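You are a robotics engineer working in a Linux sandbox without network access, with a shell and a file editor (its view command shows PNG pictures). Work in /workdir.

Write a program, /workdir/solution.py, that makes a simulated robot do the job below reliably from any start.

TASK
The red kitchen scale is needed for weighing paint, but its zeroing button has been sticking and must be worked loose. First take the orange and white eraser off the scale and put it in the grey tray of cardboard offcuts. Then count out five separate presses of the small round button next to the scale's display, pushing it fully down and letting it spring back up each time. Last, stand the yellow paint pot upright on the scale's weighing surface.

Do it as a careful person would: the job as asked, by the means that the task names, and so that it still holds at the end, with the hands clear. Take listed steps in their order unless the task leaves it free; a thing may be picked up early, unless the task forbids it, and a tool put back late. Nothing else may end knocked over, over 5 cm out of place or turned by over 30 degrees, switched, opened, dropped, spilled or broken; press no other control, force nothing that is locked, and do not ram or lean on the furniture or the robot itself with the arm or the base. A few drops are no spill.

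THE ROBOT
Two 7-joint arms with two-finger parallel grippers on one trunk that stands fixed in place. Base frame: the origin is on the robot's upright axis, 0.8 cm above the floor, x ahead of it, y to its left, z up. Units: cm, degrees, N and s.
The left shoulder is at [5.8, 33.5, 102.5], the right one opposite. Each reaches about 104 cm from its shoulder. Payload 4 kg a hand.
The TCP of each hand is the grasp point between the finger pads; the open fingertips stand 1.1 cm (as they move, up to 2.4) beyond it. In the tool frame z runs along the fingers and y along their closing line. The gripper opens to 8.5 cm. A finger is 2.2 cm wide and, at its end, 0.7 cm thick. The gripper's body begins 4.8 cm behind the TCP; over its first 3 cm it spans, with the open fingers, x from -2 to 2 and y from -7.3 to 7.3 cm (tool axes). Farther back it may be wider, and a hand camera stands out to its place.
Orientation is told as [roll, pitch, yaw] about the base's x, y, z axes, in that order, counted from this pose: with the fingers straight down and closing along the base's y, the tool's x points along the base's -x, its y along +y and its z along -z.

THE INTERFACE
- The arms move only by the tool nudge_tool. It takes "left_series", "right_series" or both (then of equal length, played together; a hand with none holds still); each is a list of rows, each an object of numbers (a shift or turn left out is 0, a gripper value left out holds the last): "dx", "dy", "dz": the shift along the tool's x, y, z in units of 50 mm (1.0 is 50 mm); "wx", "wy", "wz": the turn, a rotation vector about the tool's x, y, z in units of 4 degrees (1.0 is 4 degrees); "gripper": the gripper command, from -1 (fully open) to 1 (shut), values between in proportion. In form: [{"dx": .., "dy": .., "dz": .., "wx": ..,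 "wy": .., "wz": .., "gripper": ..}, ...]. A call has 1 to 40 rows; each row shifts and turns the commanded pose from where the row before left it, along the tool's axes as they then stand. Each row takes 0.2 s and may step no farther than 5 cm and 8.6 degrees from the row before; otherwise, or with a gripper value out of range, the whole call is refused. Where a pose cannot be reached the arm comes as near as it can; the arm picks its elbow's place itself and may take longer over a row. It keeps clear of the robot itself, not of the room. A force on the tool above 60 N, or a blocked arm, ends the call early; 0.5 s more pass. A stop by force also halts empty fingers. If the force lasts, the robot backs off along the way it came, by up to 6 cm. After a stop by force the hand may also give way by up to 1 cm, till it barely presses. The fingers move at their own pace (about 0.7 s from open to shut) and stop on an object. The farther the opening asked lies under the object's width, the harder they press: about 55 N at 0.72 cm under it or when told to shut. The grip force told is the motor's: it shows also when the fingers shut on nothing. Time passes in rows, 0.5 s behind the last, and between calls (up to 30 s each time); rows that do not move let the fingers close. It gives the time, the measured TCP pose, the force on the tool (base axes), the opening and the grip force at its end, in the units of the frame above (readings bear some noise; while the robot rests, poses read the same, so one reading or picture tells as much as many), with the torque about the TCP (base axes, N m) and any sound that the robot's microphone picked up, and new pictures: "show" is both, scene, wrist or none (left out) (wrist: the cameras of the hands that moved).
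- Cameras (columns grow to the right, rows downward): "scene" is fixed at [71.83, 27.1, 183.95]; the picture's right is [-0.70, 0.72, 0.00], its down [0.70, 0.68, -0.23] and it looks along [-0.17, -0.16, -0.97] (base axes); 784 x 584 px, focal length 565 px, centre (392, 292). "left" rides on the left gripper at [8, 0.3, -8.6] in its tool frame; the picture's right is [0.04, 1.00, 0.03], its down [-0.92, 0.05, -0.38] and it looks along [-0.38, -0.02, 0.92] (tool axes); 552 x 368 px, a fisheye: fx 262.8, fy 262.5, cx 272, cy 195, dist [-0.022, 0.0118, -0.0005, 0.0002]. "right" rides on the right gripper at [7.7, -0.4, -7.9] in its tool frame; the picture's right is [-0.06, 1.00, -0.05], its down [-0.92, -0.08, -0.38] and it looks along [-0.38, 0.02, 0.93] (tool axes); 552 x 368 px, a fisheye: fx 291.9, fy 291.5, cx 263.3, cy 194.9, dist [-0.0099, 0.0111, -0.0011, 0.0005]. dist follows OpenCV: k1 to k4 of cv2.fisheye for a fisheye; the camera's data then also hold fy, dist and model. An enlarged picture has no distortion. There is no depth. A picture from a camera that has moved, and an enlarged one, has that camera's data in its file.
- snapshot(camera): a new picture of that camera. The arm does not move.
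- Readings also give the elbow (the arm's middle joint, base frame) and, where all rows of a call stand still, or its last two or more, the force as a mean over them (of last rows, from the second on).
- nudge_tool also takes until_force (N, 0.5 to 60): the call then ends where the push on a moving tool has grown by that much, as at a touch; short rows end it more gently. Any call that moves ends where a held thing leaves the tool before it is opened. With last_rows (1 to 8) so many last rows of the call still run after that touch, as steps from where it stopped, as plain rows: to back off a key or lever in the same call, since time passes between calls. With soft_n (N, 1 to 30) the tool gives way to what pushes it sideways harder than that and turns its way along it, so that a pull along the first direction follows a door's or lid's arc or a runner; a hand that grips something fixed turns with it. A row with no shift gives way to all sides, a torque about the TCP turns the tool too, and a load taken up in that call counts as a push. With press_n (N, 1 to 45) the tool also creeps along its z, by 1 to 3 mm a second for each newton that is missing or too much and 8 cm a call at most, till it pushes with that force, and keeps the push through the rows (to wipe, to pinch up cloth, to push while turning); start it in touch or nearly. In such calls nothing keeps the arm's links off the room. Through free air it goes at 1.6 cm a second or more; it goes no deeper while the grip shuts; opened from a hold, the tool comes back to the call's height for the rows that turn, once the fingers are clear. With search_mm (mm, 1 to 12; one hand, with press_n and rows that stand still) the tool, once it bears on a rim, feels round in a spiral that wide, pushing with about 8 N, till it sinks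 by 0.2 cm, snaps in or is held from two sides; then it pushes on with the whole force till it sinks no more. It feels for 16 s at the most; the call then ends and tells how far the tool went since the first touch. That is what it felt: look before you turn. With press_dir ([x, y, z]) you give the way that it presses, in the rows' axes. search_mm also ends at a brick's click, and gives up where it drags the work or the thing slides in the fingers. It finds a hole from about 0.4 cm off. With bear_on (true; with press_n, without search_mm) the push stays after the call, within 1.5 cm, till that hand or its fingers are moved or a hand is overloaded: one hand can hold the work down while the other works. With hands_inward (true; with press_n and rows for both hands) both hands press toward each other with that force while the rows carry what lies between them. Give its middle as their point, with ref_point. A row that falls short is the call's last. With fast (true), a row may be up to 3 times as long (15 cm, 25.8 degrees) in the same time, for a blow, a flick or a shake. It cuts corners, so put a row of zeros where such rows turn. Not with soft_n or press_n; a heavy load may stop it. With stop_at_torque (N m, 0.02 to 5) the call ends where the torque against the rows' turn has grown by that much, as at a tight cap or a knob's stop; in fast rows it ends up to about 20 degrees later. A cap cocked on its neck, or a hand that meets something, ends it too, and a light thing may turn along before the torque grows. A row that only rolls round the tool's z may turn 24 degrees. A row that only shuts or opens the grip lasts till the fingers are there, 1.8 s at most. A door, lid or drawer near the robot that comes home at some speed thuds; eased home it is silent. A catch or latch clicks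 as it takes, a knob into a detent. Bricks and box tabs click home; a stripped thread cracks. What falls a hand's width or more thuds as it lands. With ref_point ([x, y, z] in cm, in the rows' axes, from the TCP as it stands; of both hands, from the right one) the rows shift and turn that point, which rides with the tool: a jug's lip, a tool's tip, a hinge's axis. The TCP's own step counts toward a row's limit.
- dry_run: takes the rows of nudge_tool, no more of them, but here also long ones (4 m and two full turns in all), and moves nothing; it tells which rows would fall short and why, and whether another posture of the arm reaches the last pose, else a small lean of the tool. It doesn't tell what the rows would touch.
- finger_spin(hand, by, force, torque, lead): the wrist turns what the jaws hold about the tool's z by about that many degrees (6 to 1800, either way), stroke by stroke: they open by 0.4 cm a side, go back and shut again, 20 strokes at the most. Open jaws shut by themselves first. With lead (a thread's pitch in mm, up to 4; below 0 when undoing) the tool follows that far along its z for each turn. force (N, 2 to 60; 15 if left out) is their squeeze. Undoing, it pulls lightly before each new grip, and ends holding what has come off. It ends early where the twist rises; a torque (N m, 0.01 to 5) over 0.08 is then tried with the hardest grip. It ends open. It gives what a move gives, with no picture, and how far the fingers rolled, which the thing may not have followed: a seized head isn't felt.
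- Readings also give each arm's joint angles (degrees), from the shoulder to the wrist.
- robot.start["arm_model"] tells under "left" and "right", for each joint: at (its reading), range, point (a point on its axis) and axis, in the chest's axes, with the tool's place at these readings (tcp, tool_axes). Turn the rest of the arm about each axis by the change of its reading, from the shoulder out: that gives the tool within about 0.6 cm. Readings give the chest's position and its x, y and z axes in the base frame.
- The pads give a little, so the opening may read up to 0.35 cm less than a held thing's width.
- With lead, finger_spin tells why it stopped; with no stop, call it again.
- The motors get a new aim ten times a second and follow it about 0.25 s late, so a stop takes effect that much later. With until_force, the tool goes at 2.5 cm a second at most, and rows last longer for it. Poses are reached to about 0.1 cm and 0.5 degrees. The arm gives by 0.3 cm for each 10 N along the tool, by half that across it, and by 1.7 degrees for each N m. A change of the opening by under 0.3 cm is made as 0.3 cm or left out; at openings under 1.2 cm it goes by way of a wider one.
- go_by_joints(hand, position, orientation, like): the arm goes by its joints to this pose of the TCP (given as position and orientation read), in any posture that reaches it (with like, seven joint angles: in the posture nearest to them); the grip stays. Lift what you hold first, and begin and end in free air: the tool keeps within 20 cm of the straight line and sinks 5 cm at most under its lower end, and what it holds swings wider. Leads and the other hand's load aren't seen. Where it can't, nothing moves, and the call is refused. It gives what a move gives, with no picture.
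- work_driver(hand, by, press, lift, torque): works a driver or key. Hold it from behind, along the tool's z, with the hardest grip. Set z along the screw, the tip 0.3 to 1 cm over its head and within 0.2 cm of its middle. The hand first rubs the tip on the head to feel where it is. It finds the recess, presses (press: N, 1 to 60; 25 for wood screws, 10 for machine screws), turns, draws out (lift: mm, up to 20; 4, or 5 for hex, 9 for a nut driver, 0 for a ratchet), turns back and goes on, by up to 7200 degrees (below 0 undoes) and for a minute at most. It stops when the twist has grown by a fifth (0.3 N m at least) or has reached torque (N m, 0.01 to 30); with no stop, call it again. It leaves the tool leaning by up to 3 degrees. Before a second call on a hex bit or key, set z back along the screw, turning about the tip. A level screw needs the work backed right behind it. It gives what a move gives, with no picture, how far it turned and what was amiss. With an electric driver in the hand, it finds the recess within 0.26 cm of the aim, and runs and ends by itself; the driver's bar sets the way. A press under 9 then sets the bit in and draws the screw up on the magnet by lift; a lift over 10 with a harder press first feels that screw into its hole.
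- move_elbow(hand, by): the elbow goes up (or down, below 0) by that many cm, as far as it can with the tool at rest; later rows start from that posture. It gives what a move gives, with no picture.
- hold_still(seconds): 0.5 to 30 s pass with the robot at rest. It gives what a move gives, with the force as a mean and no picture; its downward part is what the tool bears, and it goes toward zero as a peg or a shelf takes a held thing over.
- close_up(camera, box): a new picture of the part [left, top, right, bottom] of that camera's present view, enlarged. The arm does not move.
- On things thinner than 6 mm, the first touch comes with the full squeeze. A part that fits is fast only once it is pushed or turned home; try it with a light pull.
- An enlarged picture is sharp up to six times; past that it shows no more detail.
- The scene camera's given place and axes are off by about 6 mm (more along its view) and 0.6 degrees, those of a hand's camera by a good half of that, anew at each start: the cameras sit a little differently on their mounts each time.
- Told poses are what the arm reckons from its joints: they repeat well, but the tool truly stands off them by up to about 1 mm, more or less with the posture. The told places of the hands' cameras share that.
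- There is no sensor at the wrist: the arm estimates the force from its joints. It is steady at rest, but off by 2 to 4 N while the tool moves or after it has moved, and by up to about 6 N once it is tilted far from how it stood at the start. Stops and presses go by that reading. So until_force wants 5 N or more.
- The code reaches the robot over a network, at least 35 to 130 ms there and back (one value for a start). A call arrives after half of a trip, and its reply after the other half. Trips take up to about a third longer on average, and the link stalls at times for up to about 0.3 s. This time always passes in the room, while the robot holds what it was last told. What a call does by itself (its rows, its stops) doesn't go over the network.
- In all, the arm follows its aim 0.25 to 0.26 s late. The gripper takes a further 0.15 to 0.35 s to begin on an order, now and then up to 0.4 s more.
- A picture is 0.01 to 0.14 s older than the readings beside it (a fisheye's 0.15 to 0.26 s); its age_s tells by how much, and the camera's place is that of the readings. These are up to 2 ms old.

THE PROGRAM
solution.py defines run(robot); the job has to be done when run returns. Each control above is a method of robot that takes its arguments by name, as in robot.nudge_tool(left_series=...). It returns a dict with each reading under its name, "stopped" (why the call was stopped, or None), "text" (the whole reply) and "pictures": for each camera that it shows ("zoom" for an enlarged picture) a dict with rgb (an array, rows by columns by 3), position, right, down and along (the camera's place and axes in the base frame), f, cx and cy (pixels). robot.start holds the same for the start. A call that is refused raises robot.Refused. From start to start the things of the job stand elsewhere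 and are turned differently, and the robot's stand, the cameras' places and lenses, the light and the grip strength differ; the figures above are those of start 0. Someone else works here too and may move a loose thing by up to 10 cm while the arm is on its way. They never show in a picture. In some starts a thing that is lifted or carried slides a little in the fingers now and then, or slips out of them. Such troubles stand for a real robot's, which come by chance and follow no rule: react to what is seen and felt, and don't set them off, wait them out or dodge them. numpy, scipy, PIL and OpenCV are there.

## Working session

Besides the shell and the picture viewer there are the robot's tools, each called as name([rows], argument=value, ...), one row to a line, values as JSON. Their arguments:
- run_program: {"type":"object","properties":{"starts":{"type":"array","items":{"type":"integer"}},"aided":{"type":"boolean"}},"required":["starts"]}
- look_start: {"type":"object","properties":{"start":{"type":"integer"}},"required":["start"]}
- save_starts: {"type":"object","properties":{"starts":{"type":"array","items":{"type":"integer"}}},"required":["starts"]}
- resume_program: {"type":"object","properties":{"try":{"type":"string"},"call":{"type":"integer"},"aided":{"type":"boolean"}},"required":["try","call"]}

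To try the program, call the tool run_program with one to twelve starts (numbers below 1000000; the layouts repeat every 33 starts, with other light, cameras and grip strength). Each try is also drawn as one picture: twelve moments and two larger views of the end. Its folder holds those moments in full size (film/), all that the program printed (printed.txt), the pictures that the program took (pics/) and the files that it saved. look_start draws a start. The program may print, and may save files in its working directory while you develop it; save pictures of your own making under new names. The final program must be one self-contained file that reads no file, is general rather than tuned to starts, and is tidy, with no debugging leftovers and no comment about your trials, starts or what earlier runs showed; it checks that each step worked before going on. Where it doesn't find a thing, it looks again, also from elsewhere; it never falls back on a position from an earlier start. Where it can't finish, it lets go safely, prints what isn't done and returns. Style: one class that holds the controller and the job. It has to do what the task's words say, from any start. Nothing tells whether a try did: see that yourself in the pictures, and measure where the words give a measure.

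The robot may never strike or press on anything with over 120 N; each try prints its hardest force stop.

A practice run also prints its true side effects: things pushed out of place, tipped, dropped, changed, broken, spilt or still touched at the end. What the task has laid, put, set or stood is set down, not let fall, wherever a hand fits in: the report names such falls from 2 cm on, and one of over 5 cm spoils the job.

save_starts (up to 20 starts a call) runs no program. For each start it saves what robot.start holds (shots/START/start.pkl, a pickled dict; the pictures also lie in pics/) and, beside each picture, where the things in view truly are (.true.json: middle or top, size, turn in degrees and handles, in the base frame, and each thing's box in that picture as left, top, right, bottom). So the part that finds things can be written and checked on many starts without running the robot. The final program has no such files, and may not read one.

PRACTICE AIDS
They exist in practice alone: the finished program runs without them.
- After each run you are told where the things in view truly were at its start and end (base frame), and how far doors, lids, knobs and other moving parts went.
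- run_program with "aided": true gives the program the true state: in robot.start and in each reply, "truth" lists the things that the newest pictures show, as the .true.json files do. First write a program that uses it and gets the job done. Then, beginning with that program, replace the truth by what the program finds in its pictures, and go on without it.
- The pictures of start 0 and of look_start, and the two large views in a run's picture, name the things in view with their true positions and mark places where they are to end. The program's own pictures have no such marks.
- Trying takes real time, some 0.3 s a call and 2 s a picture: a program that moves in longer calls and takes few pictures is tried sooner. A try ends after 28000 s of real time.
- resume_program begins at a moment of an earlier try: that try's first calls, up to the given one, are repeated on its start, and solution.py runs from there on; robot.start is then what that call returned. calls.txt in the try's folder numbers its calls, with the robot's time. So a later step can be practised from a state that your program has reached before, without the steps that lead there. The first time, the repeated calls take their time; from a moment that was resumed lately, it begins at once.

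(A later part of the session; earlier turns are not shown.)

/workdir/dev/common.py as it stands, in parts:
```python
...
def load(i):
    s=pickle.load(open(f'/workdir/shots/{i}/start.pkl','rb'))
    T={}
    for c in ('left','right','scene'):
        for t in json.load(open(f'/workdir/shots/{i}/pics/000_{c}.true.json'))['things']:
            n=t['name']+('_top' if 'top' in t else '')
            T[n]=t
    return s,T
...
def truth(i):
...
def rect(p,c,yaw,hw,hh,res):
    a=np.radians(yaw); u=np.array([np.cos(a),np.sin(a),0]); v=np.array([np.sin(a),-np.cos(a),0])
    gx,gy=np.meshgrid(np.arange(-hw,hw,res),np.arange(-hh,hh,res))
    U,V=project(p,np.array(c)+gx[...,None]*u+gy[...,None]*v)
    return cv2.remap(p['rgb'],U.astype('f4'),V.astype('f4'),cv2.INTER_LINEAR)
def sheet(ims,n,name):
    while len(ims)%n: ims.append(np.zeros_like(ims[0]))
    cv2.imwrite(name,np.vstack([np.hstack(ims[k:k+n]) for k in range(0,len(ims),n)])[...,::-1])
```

```bash
cd /workdir && sed -n 420,801p dev/main.py; cat dev/tail.py; cat dev/edit.py
```

```text
            if pot.score > 0.4 and (self.outside(self.scale, self.SCALE, pot.xy) < 0) == (foot == self.top):
                found.append(pot)
        return max(found, key=lambda p: p.score, default=None)

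    def survey(self):
        """Turn the hand cameras outward, then triangulate the scale's place, height and size."""
        for hand in self.HANDS:
            self.play(hand, [{"wz": 4.0 * float(self.arms[hand].unwind)}] * 7)
            self.park(hand)
        pictures = [self.picture(camera) for camera in ("scene", *self.HANDS)]
        sightings = [(p["position"], seen) for p in pictures if (seen := self.see_scale(p))]
        more = self.viewpoints(sightings[0][1].xy if sightings else None)
        while not self.triangulate(sightings):
            picture = next(more, None)
            if picture is None:
                raise RuntimeError("the scale is not to be seen")
            if seen := self.see_scale(picture):
                sightings = sightings[-2:] + [(picture["position"], seen)]
        self.tray = self.see_tray(pictures[0]) or self.find("tray", self.see_tray)
        self.pot = self.see_pot(pictures[0]) or self.find("paint pot", self.see_pot)
        return self.see_eraser(pictures[0]) or self.find("eraser", self.see_eraser, self.scale.xy)

    def triangulate(self, sightings):
        """Solve for the scale's middle, height and length, if the sightings agree on them."""
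        if len(sightings) < 3 or max(seen.score for _, seen in sightings) < 0.45:
            return False
        equations, values = [], []
        for eye, seen in sightings:
            above = eye[2] - self.top
            length = (seen.length + seen.width) * self.SCALE[0] / self.SCALE[:2].sum()
            slopes = np.array([*(seen.xy - eye[:2]), length]) / above
            weight = min(1.0, 45.0 / above)
            equations.append(weight * np.column_stack([np.eye(3), slopes]))
            values.append(weight * np.array([*seen.xy, length]))
        equations, values = np.vstack(equations), np.concatenate(values)
        solution = np.linalg.lstsq(equations, values, rcond=None)[0]
        if np.abs(equations @ solution - values).max() > 1.5:
            return False
        clearest = max((seen for _, seen in sightings), key=lambda s: s.score)
        self.scale = SimpleNamespace(xy=solution[:2], yaw=clearest.yaw)
        self.size = (solution[2] - 0.3) / self.SCALE[0]
        self.top += solution[3]
        return True

    # ------------------------------------------------------------------ grasp planning

    def hand_points(self, position, attitude, opening):
        """Points on the outside of the fingers and of the gripper's body."""
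        tip, half = self.finger_length(opening), opening / 2
        levels = [(1.1, half + 0.7, tip), (1.1, half + 1.4, tip - 1.2), (1.2, half + 1.6, tip - 2.4),
                  (1.4, half + 1.8, tip - 3.6), (2.0, half + 3.0, tip - 4.8), (2.0, 7.3, -4.8)]
        points = [(sx * x, sy * y, z) for x, y, z in levels for sx in (-1, 0, 1) for sy in (-1, -0.6, 0.6, 1)]
        return position + np.array(points) @ attitude.T

    def clearance(self, points, foot):
        """The least gap from points to the tray's walls, the button and, from the table, the scale."""
        wall = np.abs(self.outside(self.tray, self.TRAY, points) + 0.5) - 0.5
        button = np.linalg.norm(points[:, :2] - self.on_scale(self.BUTTON_OFFSET)[:2], axis=1) - 1.2
        obstacles = [(wall, self.rim), (button, self.top + 1.0)]
        if foot < self.top - 1.0:
            obstacles.append((self.outside(self.scale, self.SCALE, points), self.top))
        return min(np.maximum(gap, points[:, 2] - height).min() for gap, height in obstacles)

    def rate(self, hand, position, heading, lean, opening, foot, load=None):
        """A hand pose with its cost, which grows with tight gaps, long reach and a twisted wrist."""
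        attitude = self.attitude(heading, lean)
        twist = abs((heading - self.bearing(hand, position) + 180.0) % 360.0 - 180.0)
        spare = min(self.spare_reach(hand, position + up * self.UP, attitude) for up in (0.0, 8.0))
        cost = np.inf
        if spare > 0 and twist < 115.0:
            points = self.hand_points(position, attitude, opening)
            gap = self.clearance(points if load is None else np.vstack([points, load]), foot)
            cost = 12.0 * max(0.0, 1.5 - gap) ** 2 + max(0.0, 3.0 - spare) + 0.02 * twist
        return SimpleNamespace(hand=hand, position=position, attitude=attitude, opening=opening, cost=cost)

    def pinch_point(self, xy, foot, heading, lean, width):
        """The TCP's place that has the finger ends round xy and just clear of the surface."""
        attitude = self.attitude(heading, lean)
        pad = attitude @ [-1.1 * np.sin(np.radians(lean)), 0.0, self.finger_length(width) - 0.4]
        return np.array([*(xy - pad[:2]), foot + 0.15 + self.tip_drop(attitude, width)])

    def plan_eraser_drop(self, grip, xy, foot):
        """The best pose for laying the eraser down at xy with this grip."""
        options = []
        for turn in range(-90, 91, 6):
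            heading = self.bearing(grip.hand, xy) + turn
            lying = SimpleNamespace(xy=xy, yaw=heading + grip.turn)
            outline = self.patch(lying, 0.0, *self.ERASER[:2] / 2).reshape(-1, 2)
            load = np.column_stack([outline, np.full(len(outline), foot)])
            position = self.pinch_point(xy, foot, heading, grip.lean, grip.width)
            options.append(self.rate(grip.hand, position, heading, grip.lean, grip.width + 0.9, foot, load))
        return min(options, key=lambda o: o.cost)

    def plan_eraser_pick(self, eraser, grip):
        """The better of the two opposite headings for taking the eraser with this grip."""
        options = []
        for heading in eraser.yaw + grip.turn + np.array([0.0, 180.0]):
            position = self.pinch_point(eraser.xy, eraser.foot, heading, grip.lean, grip.width)
            opening = min(self.OPEN, grip.width + 2.4)
            options.append(self.rate(grip.hand, position, heading, grip.lean, opening, eraser.foot))
        return min(options, key=lambda o: o.cost)

    def choose_eraser_grip(self, eraser):
        """Hand, lean and faces (sides, or ends if need be) that suit both the scale and the tray."""
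        options = []
        for hand, turn, lean in product(self.HANDS, (0, 90), range(0, 41, 5)):
            width = self.ERASER[0 if turn else 1] * self.size
            grip = SimpleNamespace(hand=hand, turn=turn, lean=lean, width=width, release=1.0)
            pick = self.plan_eraser_pick(eraser, grip)
            if np.isfinite(pick.cost):
                drop = self.plan_eraser_drop(grip, self.tray.xy, self.table + self.TRAY_FLOOR)
                grip.cost = pick.cost + min(drop.cost, self.AWKWARD + 20.0) + 0.008 * lean ** 2 + (8.0 if turn else 0.0)
                options.append(grip)
        if not options:
            raise RuntimeError("the eraser is out of reach")
        return min(options, key=lambda g: g.cost)

    def plan_pot_pose(self, hand, lean, xy, foot):
        """The best pose with the fingers round the pot's body, under its lid."""
        position = np.array([*xy, foot + self.POT[2] * self.size - 3.1])
        headings = self.bearing(hand, xy) + np.arange(-90, 91, 10)
        options = [self.rate(hand, position, heading, lean, self.OPEN, foot) for heading in headings]
        return min(options, key=lambda o: o.cost)

    def choose_pot_grip(self, pot):
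        options = []
        for hand, lean in product(self.HANDS, range(0, 46, 5)):
            pick = self.plan_pot_pose(hand, lean, pot.xy, pot.foot)
            drop = self.plan_pot_pose(hand, lean, self.on_scale(self.PAN_OFFSET)[:2], self.top)
            options.append(SimpleNamespace(hand=hand, lean=lean, width=self.POT[0] * self.size, release=3.5,
                                           cost=pick.cost + drop.cost + 0.005 * (lean - 10) ** 2))
        grip = min(options, key=lambda g: g.cost)
        if not np.isfinite(grip.cost):
            raise RuntimeError("the paint pot is out of reach")
        return grip

    # ------------------------------------------------------------------ taking and setting down

    def holds(self, grip):
        return self.opening(grip.hand) > 0.4 * grip.width and self.state[grip.hand + "_finger_force"] > 8.0

    def line_up(self, thing, see, plan, hovers):
        """Come down over a thing in stages, each once a fresh picture shows it under the fingers.

        Gives the thing as last seen and the pose to take it in, which is None if that failed.
        """
        stage = 0
        for _ in range(8):
            pick = plan(thing)
            if not np.isfinite(pick.cost):
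                break
            if stage == len(hovers):
                return thing, pick
            self.make_room(pick.hand)
            if abs(self.opening(pick.hand) - pick.opening) > 0.3:
                self.set_opening(pick.hand, pick.opening)
            if not self.travel(pick.hand, pick.position + hovers[stage] * self.UP, pick.attitude):
                break
            seen = see(self.picture(pick.hand), thing.xy)
            if not seen:
                break
            moved, thing = np.linalg.norm(seen.xy - thing.xy), seen
            if moved > 2.0:
                stage = 0
            elif moved < 0.6 or stage == 0:
                stage += 1
        return thing, None

    def carry(self, grip, drop, height, speed):
        """Bring what is held over the drop pose at this TCP height. False if it is lost or blocked."""
        goal = np.array([*drop.position[:2], height])
        for _ in range(3):
            self.rise(grip.hand, height, speed=8.0)
            if not self.holds(grip):
                break
            self.move(grip.hand, goal, drop.attitude, speed=speed)
            if not self.holds(grip):
                break
            if np.linalg.norm(goal - self.pose(grip.hand)[0]) < 0.8:
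                return True
        return False

    def let_go(self, grip):
        """Open the fingers a little, draw the hand straight up and open it fully."""
        if self.opening(grip.hand) > 0.4:
            self.set_opening(grip.hand, self.opening(grip.hand) + grip.release)
        self.grip = None
        self.rise(grip.hand, self.table + 14.0, speed=10.0, still=0)
        if self.opening(grip.hand) < self.OPEN - 0.3:
            self.set_opening(grip.hand, self.OPEN)

    def put_down_here(self, grip):
        """Lower what the hand may still hold until it bears on something."""
        if self.holds(grip):
            self.lower_to_touch(grip.hand, self.table + 3.0)

    # ------------------------------------------------------------------ step 1: the eraser

    def take_eraser(self, eraser, grip):
        """Feel for the surface on both sides of the eraser and pinch it just above that."""
        hand = grip.hand
        eraser, pick = self.line_up(eraser, self.see_eraser, lambda e: self.plan_eraser_pick(e, grip), (6.0, 2.5))
        if not pick or not self.travel(hand, pick.position + 2.2 * self.UP, pick.attitude):
            return False
        early = self.lower_to_touch(hand, eraser.foot + self.tip_drop(pick.attitude, pick.opening))
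        if early is None:
            return False
        swing = self.tip_drop(pick.attitude, grip.width) - self.tip_drop(pick.attitude, pick.opening)
        self.shift(hand, (swing + 0.15) * self.UP)
        seen = self.see_eraser(self.picture(hand), eraser.xy)
        if seen and np.linalg.norm(seen.xy - eraser.xy) > 1.8:
            return False
        self.grip = grip
        self.set_opening(hand, 0.0)
        if self.holds(grip) and eraser.foot == self.top:
            self.top += early
        return self.holds(grip)

    def deliver_eraser(self, grip):
        """Lower the eraser into the tray or, if this hand cannot reach it, to where the other can take it."""
        floor = self.table + self.TRAY_FLOOR
        for _ in range(6):
            drop = self.plan_eraser_drop(grip, self.tray.xy, floor)
            if drop.cost > self.AWKWARD:
                toward = self.tray.xy - self.scale.xy
                drop = self.plan_eraser_drop(grip, self.scale.xy + 4.0 * toward / np.linalg.norm(toward), self.top)
                self.carry(grip, drop, drop.position[2] + self.rim - self.top + 1.5, 14.0)
                break
            if not self.carry(grip, drop, drop.position[2] + self.rim - floor + 1.5, 14.0):
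                break
            seen = (self.see_rim(self.picture(grip.hand), self.tray.xy, 11.0)
                    or self.see_tray(self.picture("scene"))
                    or self.find("tray", self.see_tray, self.tray.xy, grip.hand))
            moved, self.tray = np.linalg.norm(seen.xy - self.tray.xy), seen
            if moved < 0.5 and np.linalg.norm((drop.position - self.pose(grip.hand)[0])[:2]) < 0.8:
                early = self.lower_to_touch(grip.hand, drop.position[2] + 0.4)
                if not self.holds(grip) or early is None or early < 1.8:
                    return
        self.put_down_here(grip)

    def clear_scale(self):
        eraser = self.survey()
        for _ in range(7):
            grip = self.choose_eraser_grip(eraser)
            if self.take_eraser(eraser, grip):
                self.deliver_eraser(grip)
            self.let_go(grip)
            eraser = self.find("eraser", self.see_eraser, self.pose(grip.hand)[0], grip.hand)
            self.tray = self.see_tray(self.last_picture) or self.tray
            if self.outside(self.tray, self.TRAY, eraser.xy) < -1.5:
                return
            self.scale = self.see_scale_and_button(self.last_picture) or self.scale
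        raise RuntimeError("the eraser could not be brought into the tray")

    # ------------------------------------------------------------------ step 2: the button

    def aim_at_button(self, hand):
        """Bring the shut fingers over the button. Gives the TCP's place at which they touch it."""
        for _ in range(3):
            self.scale = self.find("scale", self.see_scale_and_button, self.scale.xy, hand)
            self.make_room(hand)
            self.set_opening(hand, 0.0)
            button = self.on_scale(self.BUTTON_OFFSET, self.BUTTON_HEIGHT)
            for _ in range(4):
                for lean in range(0, 41, 5):
                    attitude = self.attitude(self.bearing(hand, button), lean)
                    touch = button - attitude @ [-1.0 if lean else 0.0, 0.0, self.finger_length(0.0)]
                    if self.spare_reach(hand, touch + 5.0 * self.UP, attitude) > 0:
                        break
                if not self.travel(hand, touch + 4.5 * self.UP, attitude):
                    break
                seen = self.best_button(self.picture(hand), button, self.size)
                if seen.score < 0.45:
                    break
                error = np.array([*(seen.xy - button[:2]), 0.0])
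                if np.linalg.norm(error) < 0.5:
                    return touch + error
                button += error
        raise RuntimeError("the fingers could not be brought over the button")

    def press(self, hand, touch, stroke):
        """Push until the button has clicked and sinks no more under a growing force, then lift clear.

        Begins with the given stroke. Gives the stroke that reached the end stop, or None without a click.
        """
        self.move(hand, touch + 0.8 * self.UP, speed=6.0, still=3)
        free, clicks = self.force(hand), self.clicks
        step, pushed, clicked = stroke, np.zeros(3), []
        for _ in range(30):
            stopped = self.shift(hand, step, speed=2.5, still=3)["stopped"]
            pushed = pushed + step
            load, height = self.force(hand) - free, self.pose(hand)[0][2]
            if self.clicks > clicks:
                clicked.append(SimpleNamespace(load=load[2], height=height, pushed=pushed))
            lighter = [s for s in clicked if s.load <= load[2] - max(5.0, 0.22 * load[2])]
            if lighter:
                stroke = lighter[-1].pushed
                if lighter[-1].height - height < 0.025:
                    break
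            if stopped or load[2] > self.HARDEST_PRESS or height < touch[2] - 1.0:
                break
            step = np.array([*np.clip(0.02 * load[:2], -0.1, 0.1), -0.22])
        self.shift(hand, -pushed, speed=4.0, still=3)
        if self.pose(hand)[0][2] < touch[2] + 0.4:
            self.move(hand, touch + 1.0 * self.UP, still=3)
        return stroke if clicked else None

    def work_button(self):
        hand = self.nearest_hand(self.on_scale(self.BUTTON_OFFSET))
        for _ in range(3):
            touch, stroke = self.aim_at_button(hand), -1.0 * self.UP
            while self.presses < self.PRESSES and (stroke := self.press(hand, touch, stroke)) is not None:
                self.presses += 1
            self.rise(hand, self.table + 14.0, still=0)
            self.set_opening(hand, self.OPEN)
            if self.presses == self.PRESSES:
                return
        raise RuntimeError(f"the button clicked only {self.presses} times")

    # ------------------------------------------------------------------ step 3: the pot

    def take_pot(self, grip):
        hand = grip.hand
        self.pot, pick = self.line_up(self.pot, self.see_pot,
                                      lambda p: self.plan_pot_pose(hand, grip.lean, p.xy, p.foot), (9.0, 5.5))
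        if not pick or self.move(hand, pick.position, speed=2.5, until_force=8.0)["stopped"]:
            return False
        self.see_pot(self.picture(hand), self.pot.xy)
        self.grip = grip
        self.set_opening(hand, grip.width - 0.8)
        return self.holds(grip) and abs(self.opening(hand) - grip.width) < 0.5

    def deliver_pot(self, grip):
        other = self.HANDS[1 - self.HANDS.index(grip.hand)]
        for _ in range(3):
            drop = self.plan_pot_pose(grip.hand, grip.lean, self.on_scale(self.PAN_OFFSET)[:2], self.top)
            if not self.carry(grip, drop, drop.position[2] + 2.0, 9.0):
                break
            self.picture(grip.hand)
            seen = self.see_scale_and_button(self.picture(other)) or self.see_scale_and_button(self.picture("scene"))
            if not seen or np.linalg.norm(seen.xy - self.scale.xy) < 2.5:
                self.lower_to_touch(grip.hand, drop.position[2])
                return
            self.scale = seen
        self.put_down_here(grip)

    def stand_pot(self):
        for _ in range(7):
            grip = self.choose_pot_grip(self.pot)
            if self.take_pot(grip):
                self.deliver_pot(grip)
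            self.let_go(grip)
            self.pot = self.find("paint pot", self.see_pot, self.pose(grip.hand)[0], grip.hand)
            self.scale = self.see_scale_and_button(self.last_picture) or self.scale
            if np.linalg.norm(self.pot.xy - self.on_scale(self.PAN_OFFSET)[:2]) < 3.5:
                return
        raise RuntimeError("the paint pot could not be stood on the scale")

    # ------------------------------------------------------------------ the job

    def withdraw(self):
        """Set down whatever is still held and draw both hands back."""
        if self.grip:
            self.put_down_here(self.grip)
            self.let_go(self.grip)
        self.park(*self.HANDS)

    def run(self):
        steps = [("put the eraser in the tray", self.clear_scale),
                 ("press the button five times", self.work_button),
                 ("stand the paint pot on the scale", self.stand_pot)]
        try:
            while steps:
                steps[0][1]()
                print("Done:", steps.pop(0)[0])
        except (RuntimeError, self.robot.Refused) as trouble:
            print(f"Stopped: {trouble}. Not done:", "; ".join(name for name, _ in steps))
        self.withdraw()


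def run(robot):
    ScaleJob(robot).run()


# ---- development logging
import traceback
def _f(x):
    if isinstance(x,SimpleNamespace): return '{'+' '.join(f'{k}={_f(v)}' for k,v in vars(x).items() if k!='attitude')+'}'
    if isinstance(x,np.ndarray): return str(np.round(x.astype(float),2).tolist())
    if isinstance(x,(float,np.floating)): return f'{x:.2f}'
    return str(x)
def run(robot):
    L=open('log.txt','w',buffering=1)
    class P:
        start=robot.start; Refused=robot.Refused; n=0
        def __getattr__(s,name):
            def f(**a):
                r=getattr(robot,name)(**a); P.n+=1
                if name=='nudge_tool':
                    h='left' if 'left_series' in a else 'right'
                    x=[l[:110] for l in r['text'].split('\n') if not l.startswith(('left_','right_','chest','time','left joints','right joints'))]
                    tr=[t['now'] for t in r.get('truth',[]) if 'tare' in t['name']]
                    print(P.n,r['time'],h[0],len(a[h+'_series']),r[h+'_position'],np.round(r[h+'_orientation']).astype(int).tolist(),'F',r[h+'_wrist_force'],'o',r[h+'_opening'],r[h+'_finger_force'],'j',np.round(r[h+'_joint angles'][3:]).astype(int).tolist(),*tr,*x,file=L)
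                else: print(P.n,name,a,file=L)
                return r
            return f
    def wrap(n):
        g=getattr(ScaleJob,n)
        def f(s,*a,**k):
            r=g(s,*a,**k); print('   >',n,_f(r),*((_f(s.top),_f(s.size*23),_f(s.scale)) if n=='triangulate' else ()),file=L); return r
        setattr(ScaleJob,n,f)
    for n in ('see_scale','see_eraser','see_rim','see_pot','triangulate','choose_eraser_grip','choose_pot_grip','lower_to_touch','see_button','see_fallen_pot'):
        if hasattr(ScaleJob,n): wrap(n)
    ScaleJob(P()).run()
import re
def sub_method(name,new,path='/workdir/dev/main.py'):
    s=open(path).read()
    m=re.search(r'(    @\w+\n)?    def '+name+r'\(.*?\n(?=\n    (def |@|# ---)|\n\ndef )',s,re.S)
    assert m,name
    new=new.strip('\n')
    open(path,'w').write(s[:m.start()]+(new+'\n' if new else '')+s[m.end()+(0 if new else 1):])
def rep(a,b,path='/workdir/dev/main.py'):
    s=open(path).read(); assert s.count(a)==1,(a,s.count(a)); open(path,'w').write(s.replace(a,b))
```

```bash
cd /workdir && ls runs; cat dev/log.sh; cat dev/pics.py; cat dev/summ.py; sh dev/log.sh 006_start5 60 130 | cut -c1-260
```

```text
003_start0
004_start0
005_start0
005_start20
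006_start1
006_start12
006_start15
006_start17
006_start32
006_start5
007_start5
# usage: log.sh run from to
sed 's/, /,/g; s/stopped in row/STOP/; s/the force on the tool changed by as much as was asked.*/force/' runs/$1/log.txt | awk -v a=$2 -v b=$3 '{if ($1+0>0) n=$1} n>=a && n<=b' | grep -v snapshot | cut -c1-200
import sys,glob,cv2,numpy as np
ims=[]
for a in sys.argv[1:]:
    d,idx=a.split(':'); fs=[f for f in sorted(glob.glob(f'runs/{d}/pics/*.png')) if '/000_' not in f]
    for i in idx.split(','):
        im=cv2.resize(cv2.imread(fs[int(i)]),(414,276),interpolation=cv2.INTER_AREA); cv2.putText(im,d[9:]+' '+fs[int(i)].split('/')[-1][:-4],(5,15),0,.5,(255,0,0),1); ims.append(im)
while len(ims)%4: ims.append(ims[0]*0)
cv2.imwrite('dev/w.png',np.vstack([np.hstack(ims[k:k+4]) for k in range(0,len(ims),4)]))
import sys,re,glob
for d in sorted(sum((glob.glob(f'runs/{a}*') for a in sys.argv[1:]),[])):
    L=open(d+'/log.txt').read().split('\n')
    sc=lambda n:' '.join((m.group(1)[1:] if (m:=re.search(r'score=([\d.]+)',l)) else '-') for l in L if '> '+n+' ' in l)
    F=[float(m.group(1)) for l in L if (m:=re.search(r'F \[.*?, .*?, (.*?)\]',l))]
    odd=[l.split(' ')[0]+':'+l.split(']')[-1][:90] for l in L if ' F [' in l and l.split(']')[-1].strip() and 'as was asked' not in l and l.split(']')[-1].strip()!='heard: click']
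    print(d[5:],'clicks',sum('click' in l for l in L),'Fmax',max(F),'touch',[l.split()[-1] for l in L if 'lower_to' in l],'S',sc('see_scale'),'E',sc('see_eraser'),'R',sc('see_rim'),'P',sc('see_pot'),*odd)
60 99.0 r 4 [53.3,-9.06,81.89] [0,0,-153] F [-3.6,-2.4,14.5] o 0.0 16.8 j [87,-10,50,9]
61 100.4 r 4 [53.3,-9.06,81.88] [0,0,-153] F [-3.6,-2.7,19.4] o 0.0 17.0 j [87,-10,50,9]
62 102.5 r 8 [53.3,-9.05,82.88] [0,0,-153] F [-1.1,-0.9,-2.0] o 0.0 21.7 j [86,-10,52,8]
63 104.1 r 5 [53.38,-9.09,91.67] [0,0,-153] F [-1.4,0.7,-2.8] o 0.0 21.7 j [80,-8,64,7]
64 106.1 r 2 [53.39,-9.11,91.65] [0,0,-153] F [-1.2,0.5,-2.5] o 8.52 0.0 j [80,-8,64,7]
   > choose_pot_grip {hand=right lean=10 width=5.96 release=3.50 cost=0.00}
65 108.1 r 7 [58.28,-28.19,91.59] [0,10,-174] F [-1.7,1.1,-0.5] o 8.52 0.1 j [94,-14,49,13]
66 109.1 r 2 [58.15,-28.21,89.69] [0,10,-174] F [-1.6,-1.1,-1.2] o 8.52 0.1 j [96,-14,44,13]
   > see_pot {xy=[58.32,-27.12] yaw=0 score=0.83 foot=77.60}
68 110.2 r 2 [58.32,-27.14,86.45] [0,10,-174] F [-2.3,0.8,-0.9] o 8.52 0.1 j [97,-15,41,13]
   > see_pot {xy=[58.44,-27.08] yaw=0 score=0.77 foot=77.60}
70 113.7 r 14 [58.49,-27.05,81.03] [0,10,-174] F [-1.8,-1.1,-0.9] o 8.52 0.1 j [100,-17,33,15]
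   > see_pot {xy=[58.8,-27.12] yaw=0 score=0.48 foot=77.60}
72 115.9 r 2 [58.46,-27.0,81.06] [0,10,-173] F [-0.6,-1.2,0.0] o 5.72 15.9 j [100,-17,33,15]
73 117.7 r 6 [58.44,-27.03,84.76] [0,10,-173] F [-1.2,-0.6,-2.1] o 5.72 15.8 j [98,-15,38,14]
74 121.3 r 18 [62.75,-6.56,87.18] [2,12,-155] F [-1.5,0.5,0.1] o 5.12 0.1 j [76,-10,49,7] STOP 14 (right hand): the held thing left the tool; the commanded pose is now the measured one
75 122.9 r 2 [62.69,-6.6,87.03] [2,12,-155] F [-2.0,0.0,-1.7] o 8.52 0.1 j [77,-11,49,7]
76 124.5 r 5 [62.75,-6.66,91.61] [2,12,-155] F [-1.4,0.1,-1.1] o 8.52 0.1 j [73,-10,55,6]
77 126.2 r 6 [60.08,-7.87,99.5] [0,12,-155] F [-0.8,0.8,-0.2] o 8.52 0.1 j [72,-9,64,7]
   > see_pot {xy=[62.0,-15.6] yaw=0 score=0.86 foot=77.60}
   > see_scale {xy=[61.04,-1.71] yaw=9.27 length=22.26 width=17.25 fill=0.96 score=0.87}
   > choose_pot_grip {hand=left lean=20 width=5.96 release=3.50 cost=0.72}
79 129.5 r 12 [42.01,-33.5,111.9] [0,35,-155] F [-1.6,0.3,-0.1] o 8.52 0.1 j [115,-16,52,44]
80 133.5 l 17 [61.99,-15.56,91.48] [0,20,129] F [0.0,0.5,-0.5] o 8.52 0.0 j [52,-36,62,29]
81 134.4 l 2 [61.98,-15.6,90.12] [0,20,129] F [-0.1,1.0,-0.7] o 8.52 0.0 j [55,-37,59,30]
   > see_pot {xy=[62.36,-16.44] yaw=0 score=0.81 foot=77.60}
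83 136.2 l 5 [62.39,-16.46,86.45] [0,20,138] F [1.2,0.7,-0.5] o 8.52 0.1 j [55,-37,55,19]
   > see_pot {xy=[62.48,-16.4] yaw=0 score=0.82 foot=77.60}
85 139.7 l 14 [62.45,-16.36,80.97] [0,20,138] F [1.7,-0.1,1.3] o 8.52 0.0 j [58,-41,50,22]
   > see_pot {xy=[62.6,-16.52] yaw=0 score=0.47 foot=77.60}
87 141.9 l 2 [62.43,-16.39,81.0] [0,20,138] F [1.7,-0.3,0.8] o 5.76 15.8 j [58,-41,50,22]
88 143.7 l 6 [62.46,-16.38,84.82] [0,20,138] F [0.6,0.1,-0.1] o 5.76 15.9 j [56,-38,54,20]
89 146.7 l 12 [62.43,-1.47,84.87] [0,20,148] F [0.2,-0.2,-1.5] o 5.76 15.9 j [81,-41,41,30]
   > see_scale None
   > see_scale {xy=[61.45,-2.29] yaw=9.06 length=22.94 width=17.69 fill=0.51 score=0.56}
93 148.3 l 4 [62.5,-1.51,84.05] [0,20,148] F [0.7,-0.1,-0.3] o 5.76 16.1 j [81,-41,40,30]
94 151.3 l 20 [62.51,-1.54,82.83] [0,20,148] F [1.6,-0.2,0.8] o 5.76 15.7 j [82,-42,39,31] STOP 12 (left hand): force
   > lower_to_touch -0.02
95 152.9 l 2 [62.51,-1.54,82.83] [0,20,148] F [1.8,-0.5,0.2] o 8.52 0.1 j [82,-42,39,31]
96 154.9 l 7 [62.45,-1.49,91.6] [0,20,148] F [1.1,0.1,-1.5] o 8.52 0.1 j [77,-36,50,25]
97 156.7 l 6 [59.91,0.05,99.47] [0,12,148] F [1.8,0.1,0.3] o 8.52 0.1 j [64,-30,71,19]
   > see_pot {xy=[62.6,-1.4] yaw=0 score=0.86 foot=79.45}
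   > see_scale {xy=[61.42,-2.08] yaw=9.21 length=22.36 width=17.22 fill=0.96 score=0.82}
99 160.0 l 13 [42.13,33.52,112.09] [0,35,155] F [1.8,0.7,-0.4] o 8.52 0.1 j [115,7,50,19]
```

```bash
cd /workdir && ls runs/007*; ls runs/007*/pics | head -50; cat runs/007*/printed.txt | cut -c1-250 | head -50
```

```text
calls.txt
film
film.png
log.txt
pics
printed.txt
solution.py
094_right.json
094_right.png
095_right.json
095_right.png
096_right.json
096_right.png
097_right.json
097_right.png
098_right.json
098_right.png
100_right.json
100_right.png
101_right.json
101_right.png
102_right.json
102_right.png
```

```bash
cd /workdir && cat runs/007_start5/log.txt | cut -c1-220; cat runs/007_start5/solution.py | tail -30; python3 dev/pics.py 007_start5:0,1,2,3,4,5,6,7; ls runs/006_start5/pics | grep png | tail -12
```

```text
1 119.1 r 4 [59.08, -24.01, 84.75] [0, 10, -173] F [-1.1, -1.8, -1.8] o 5.72 16.1 j [96, -16, 40, 11]
2 120.5 r 4 [59.74, -21.04, 84.82] [0, 10, -173] F [-1.7, -1.2, -1.7] o 5.72 16.0 j [93, -16, 41, 7]
3 122.3 r 4 [60.39, -18.04, 84.83] [0, 10, -173] F [-1.8, 0.7, -1.6] o 5.36 15.2 j [90, -16, 43, 4]
4 123.7 r 4 [61.01, -15.06, 84.84] [0, 10, -173] F [-2.3, -2.1, 2.0] o 5.36 15.7 j [87, -15, 44, 0]
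5 125.1 r 4 [61.84, -12.96, 85.02] [1, 10, -173] F [-0.5, -13.3, 4.8] o 5.4 15.7 j [83, -14, 47, -4]
6 126.5 r 4 [62.45, -9.94, 85.2] [1, 10, -173] F [-0.2, -12.3, 5.7] o 5.44 16.2 j [78, -14, 50, -7]
7 128.5 r 4 [63.15, -6.86, 85.85] [2, 10, -174] F [-1.5, -0.9, 1.2] o 5.2 1.0 j [73, -13, 53, -11] stopped in row 4 (right hand): the held thing left the tool; the commanded pose is now the measured one
8 129.9 r 4 [64.07, -3.88, 87.0] [2, 11, -174] F [-1.9, -4.2, 14.4] o 5.36 4.8 j [67, -13, 57, -14]
    if isinstance(x,SimpleNamespace): return '{'+' '.join(f'{k}={_f(v)}' for k,v in vars(x).items() if k!='attitude')+'}'
    if isinstance(x,np.ndarray): return str(np.round(x.astype(float),2).tolist())
    if isinstance(x,(float,np.floating)): return f'{x:.2f}'
    return str(x)
def run(robot):
    L=open('log.txt','w',buffering=1)
    class P:
        start=robot.start; Refused=robot.Refused; n=0
        def __getattr__(s,name):
            def f(**a):
                r=getattr(robot,name)(**a); P.n+=1
                if name=='nudge_tool':
                    h='left' if 'left_series' in a else 'right'
                    x=[l[:110] for l in r['text'].split('\n') if not l.startswith(('left_','right_','chest','time','left joints','right joints'))]
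                    tr=[t['now'] for t in r.get('truth',[]) if 'tare' in t['name']]
                    print(P.n,r['time'],h[0],len(a[h+'_series']),r[h+'_position'],np.round(r[h+'_orientation']).astype(int).tolist(),'F',r[h+'_wrist_force'],'o',r[h+'_opening'],r[h+'_finger_force'],'j',np.round(r[h+'_joint angles'][3:]).astype(int).tolist(),*tr,*x,file=L)
                else: print(P.n,name,a,file=L)
                return r
            return f
    def wrap(n):
        g=getattr(ScaleJob,n)
        def f(s,*a,**k):
            r=g(s,*a,**k); print('   >',n,_f(r),*((_f(s.top),_f(s.size*23),_f(s.scale)) if n=='triangulate' else ()),file=L); return r
        setattr(ScaleJob,n,f)
    for n in ('see_scale','see_eraser','see_rim','see_pot','triangulate','choose_eraser_grip','choose_pot_grip','lower_to_touch','see_button','see_fallen_pot'):
        if hasattr(ScaleJob,n): wrap(n)
    j=ScaleJob.__new__(ScaleJob); j.robot=P(); j.state=dict(robot.start); j.parked=set(); j.clicks=0
    for k in range(8):
        r=j.shift('right',np.array([.6,3.,0]),speed=9.,still=0,show='wrist')

043_right.png
083_right.png
086_right.png
088_right.png
097_right.png
102_left.png
104_left.png
106_left.png
111_left.png
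112_right.png
113_scene.png
120_left.png
```

View /workdir/dev/w.png

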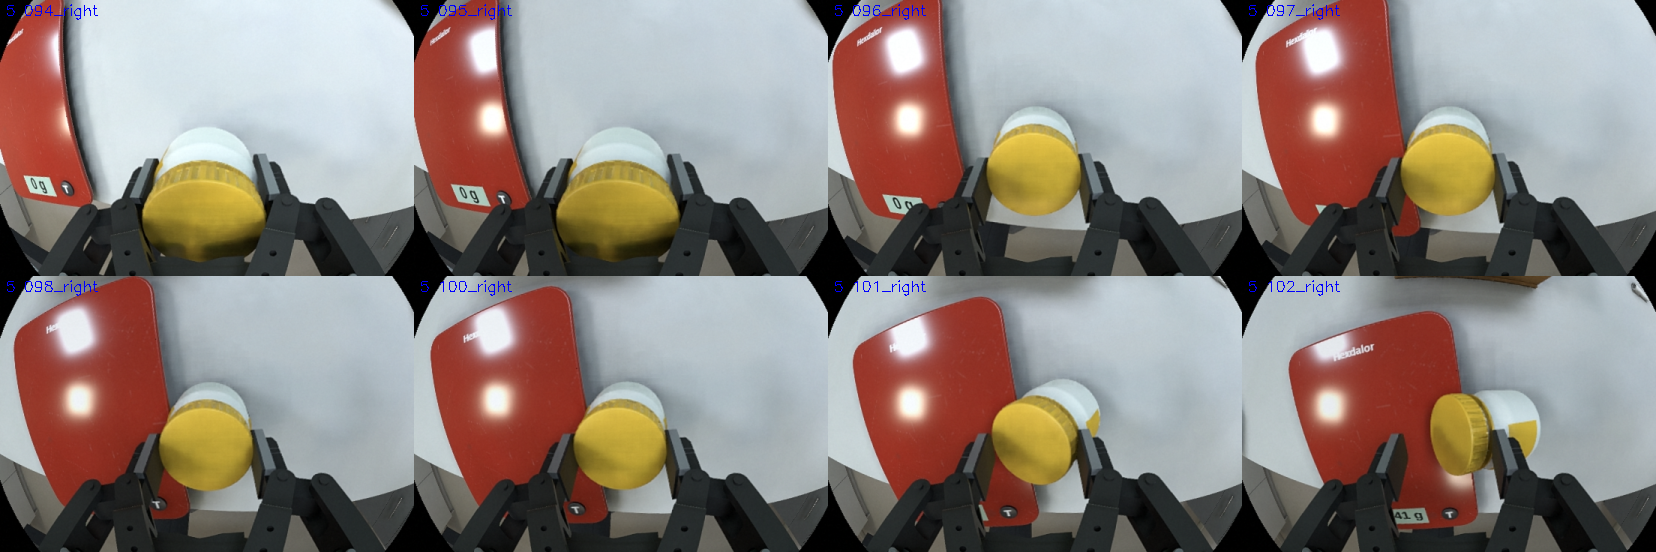

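```bash
cd /workdir && cat dev/common.py; cat dev/plan.py; python3 - <<'E'
import sys; sys.path.insert(0,'dev')
from common import *
import collections
c=collections.Counter()
for i in range(40):
    t=truth(i)
    for k in (t if isinstance(t,dict) else [x['name'] for x in t]): c[k]+=1
print(c)
print(truth(5))
E
```

```text
import json,pickle,numpy as np,cv2
def load(i):
    s=pickle.load(open(f'/workdir/shots/{i}/start.pkl','rb'))
    T={}
    for c in ('left','right','scene'):
        for t in json.load(open(f'/workdir/shots/{i}/pics/000_{c}.true.json'))['things']:
            n=t['name']+('_top' if 'top' in t else '')
            T[n]=t
    return s,T
import glob,os
def truth(i):
    T={}
    for d in glob.glob('/workdir/shots/*'):
        k=int(os.path.basename(d))
        if k%33==i%33:
            for f in glob.glob(d+'/pics/*.true.json'):
                for t in json.load(open(f))['things']:
                    T[t['name']+('_top' if 'top' in t else '')]=t
    if 'kitchen scale' not in T:
        p=T['kitchen scale pan_top']; k=p['size'][0]/15.3; a=np.radians(p['yaw']+90)
        T['kitchen scale']=dict(centre=[p['top'][0]-1.83*k*np.cos(a),p['top'][1]-1.83*k*np.sin(a),p['top'][2]-.95],size=[17.8*k,23*k,1.9*k],yaw=p['yaw'],foot_top_z=[p['top'][2]-1.9*k,p['top'][2]])
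    if 'offcut tray' not in T:
        p=T['offcut tray_top']; k=p['size'][0]/13.8
        T['offcut tray']=dict(centre=p['top'],size=[15.7*k,11.5*k,4.2*k],yaw=p['yaw'],foot_top_z=[p['top'][2]-.4,p['top'][2]+3.8*k])
    return T
def project(p,X):
    d=np.asarray(X,float)-p['position']
    x,y,z=d@np.array(p['right']),d@np.array(p['down']),d@np.array(p['along'])
    if p.get('model')=='fisheye':
        r=np.hypot(x,y)+1e-9; t=np.arctan2(r,z); k=p['dist']
        s=t*(1+k[0]*t**2+k[1]*t**4+k[2]*t**6+k[3]*t**8)/r
    else: s=1/z
    return p['cx']+p['f']*x*s,p['cy']+p.get('fy',p['f'])*y*s
def rect(p,c,yaw,hw,hh,res):
    a=np.radians(yaw); u=np.array([np.cos(a),np.sin(a),0]); v=np.array([np.sin(a),-np.cos(a),0])
    gx,gy=np.meshgrid(np.arange(-hw,hw,res),np.arange(-hh,hh,res))
    U,V=project(p,np.array(c)+gx[...,None]*u+gy[...,None]*v)
    return cv2.remap(p['rgb'],U.astype('f4'),V.astype('f4'),cv2.INTER_LINEAR)
def sheet(ims,n,name):
    while len(ims)%n: ims.append(np.zeros_like(ims[0]))
    cv2.imwrite(name,np.vstack([np.hstack(ims[k:k+n]) for k in range(0,len(ims),n)])[...,::-1])
import sys,time; sys.path.insert(0,'dev')
from common import *
from main import *
from collections import Counter
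rng=np.random.default_rng(0); C=Counter()
for i in range(33):
    s,_=load(i);T=truth(i); j=ScaleJob(SimpleNamespace(start=s)); S=T['kitchen scale']
    j.top=S['foot_top_z'][1]; j.size=S['size'][1]/23; j.scale=SimpleNamespace(xy=np.array(S['centre'][:2]),yaw=S['yaw']+90)
    mk=lambda n,f:SimpleNamespace(xy=np.array(T[n]['centre'][:2]),yaw=T[n]['yaw'],foot=f)
    j.tray=mk('offcut tray',0); j.pot=mk('yellow paint pot',j.table); e=mk('eraser',j.top)
    t=time.time(); g=j.choose_eraser_grip(e); d=j.plan_eraser_drop(g,j.tray.xy,j.table+.4); p=j.choose_pot_grip(j.pot)
    b=j.on_scale(j.BUTTON_OFFSET); h=j.nearest_hand(b)
    print(i,g.hand[0],g.turn,g.lean,f'{j.plan_eraser_pick(e,g).cost:.1f} {d.cost:.1f} pot',p.hand[0],p.lean,f'{p.cost:.1f} btn {h[0]} {j.spare_reach(h,b+7.6*j.UP,j.DOWN):.0f}',end=' | ' if i%3<2 else '\n')
    for k in range(8):
        e=SimpleNamespace(xy=j.on_scale(rng.uniform([-6,-7],[9,7]))[:2],yaw=rng.uniform(0,180),foot=j.top)
        try:
            g=j.choose_eraser_grip(e); d=j.plan_eraser_drop(g,j.tray.xy,j.table+.4); C[g.hand,g.turn,'relay' if d.cost>j.AWKWARD else 'tight' if d.cost>12 else 'ok']+=1
        except RuntimeError: C['none']+=1
print(C)
Counter({'eraser': 40, 'offcut tray_top': 40, 'kitchen scale tare button': 40, 'yellow paint pot': 40, 'kitchen scale pan_top': 40, 'kitchen scale': 40, 'offcut tray': 40, 'yellow paint lid': 38, 'cardboard offcut': 37, 'glue tip cap': 9, 'cardboard top panel': 8, 'cardboard strip': 7, 'instant glue bottle': 5, 'open cardboard box': 3, 'coin': 1})
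{'eraser': {'name': 'eraser', 'centre': [69.7, -2.8, 80.1], 'size': [6.4, 2.3, 1.2], 'yaw': 40.0, 'tilt': 0, 'foot_top_z': [79.5, 80.7]}, 'offcut tray_top': {'name': 'offcut tray', 'top': [62.1, 39.1, 78.0], 'size': [13.6, 9.4], 'yaw': -124.0}, 'kitchen scale tare button': {'name': 'kitchen scale tare button', 'centre': [53.6, -9.7, 79.6], 'handles': [[53.6, -9.7, 79.7]], 'moves': 'slides', 'axis': [0.0, 0.0, -1.0], 'now': -0.0, 'shut_open': [0.0, 0.2], 'box': [125, 178, 135, 189]}, 'yellow paint pot': {'name': 'yellow paint pot', 'centre': [58.3, -27.6, 80.7], 'size': [6.0, 6.0, 6.2], 'yaw': -100.0, 'tilt': 0, 'foot_top_z': [77.6, 83.8], 'box': [48, 190, 81, 226]}, 'kitchen scale pan_top': {'name': 'kitchen scale pan', 'top': [63.2, -2.4, 79.5], 'size': [15.0, 14.4], 'yaw': -81.0}, 'cardboard offcut': {'name': 'cardboard offcut', 'centre': [60.4, 40.5, 78.2], 'size': [2.5, 2.6, 0.4], 'yaw': -133.0, 'tilt': 0, 'foot_top_z': [78.0, 78.4], 'box': [406, 200, 423, 213]}, 'kitchen scale': {'name': 'kitchen scale', 'centre': [61.4, -2.7, 78.5], 'size': [17.5, 22.6, 1.8], 'yaw': -81.0, 'tilt': 0, 'foot_top_z': [77.6, 79.5], 'box': [115, 153, 238, 269]}, 'yellow paint lid': {'name': 'yellow paint lid', 'centre': [58.3, -27.6, 83.5], 'size': [5.5, 5.4, 1.2], 'yaw': -100.0, 'tilt': 0, 'foot_top_z': [82.9, 84.1], 'box': [42, 203, 67, 231]}, 'offcut tray': {'name': 'offcut tray', 'centre': [62.1, 39.1, 79.7], 'size': [15.4, 11.3, 4.1], 'yaw': -124.0, 'tilt': 0, 'foot_top_z': [77.6, 81.7], 'box': [364, 179, 454, 264]}, 'cardboard strip': {'name': 'cardboard strip', 'centre': [79.9, -5.1, 87.3], 'size': [13.4, 5.1, 0.4], 'yaw': -88.0, 'tilt': 0, 'foot_top_z': [87.1, 87.5], 'box': [116, 333, 158, 363]}, 'open cardboard box': {'name': 'open cardboard box', 'centre': [82.5, -5.1, 82.4],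 'size': [13.4, 11.3, 9.5], 'yaw': -90.0, 'tilt': 0, 'foot_top_z': [77.6, 87.1], 'box': [78, 285, 181, 380]}, 'cardboard top panel': {'name': 'cardboard top panel', 'centre': [87.0, 25.9, 77.8], 'size': [13.4, 6.2, 0.4], 'yaw': -75.0, 'tilt': 0, 'foot_top_z': [77.6, 78.0], 'box': [259, 311, 336, 348]}}
```

```bash
cd /workdir && python3 - <<'E'
import sys; sys.path.insert(0,'dev')
from common import *
ims=[]
for i in range(33):
    s,_=load(i); T=truth(i); p=s['pictures']['scene']
    z=T['kitchen scale']['foot_top_z'][0]
    P=np.array(T['yellow paint pot']['centre']); S=np.array(T['kitchen scale pan_top']['top']); R=np.array(T['offcut tray']['centre']); E=np.array(T['eraser']['centre'])
    c=np.array([68,5,z+1]); res=0.42
    im=rect(p,c,90,65,28,res).copy()
    f=lambda X:(int((X[1]-5+65)/res),int((X[0]-68+28)/res))
    cv2.line(im,f(P),f(S),(0,0,255),1); cv2.line(im,f(E),f(R),(0,200,0),1); cv2.putText(im,str(i),(3,12),0,.45,(255,0,255),1)
    ims.append(im)
sheet(ims,5,'dev/w.png')
E
```

```text
(no output)
```

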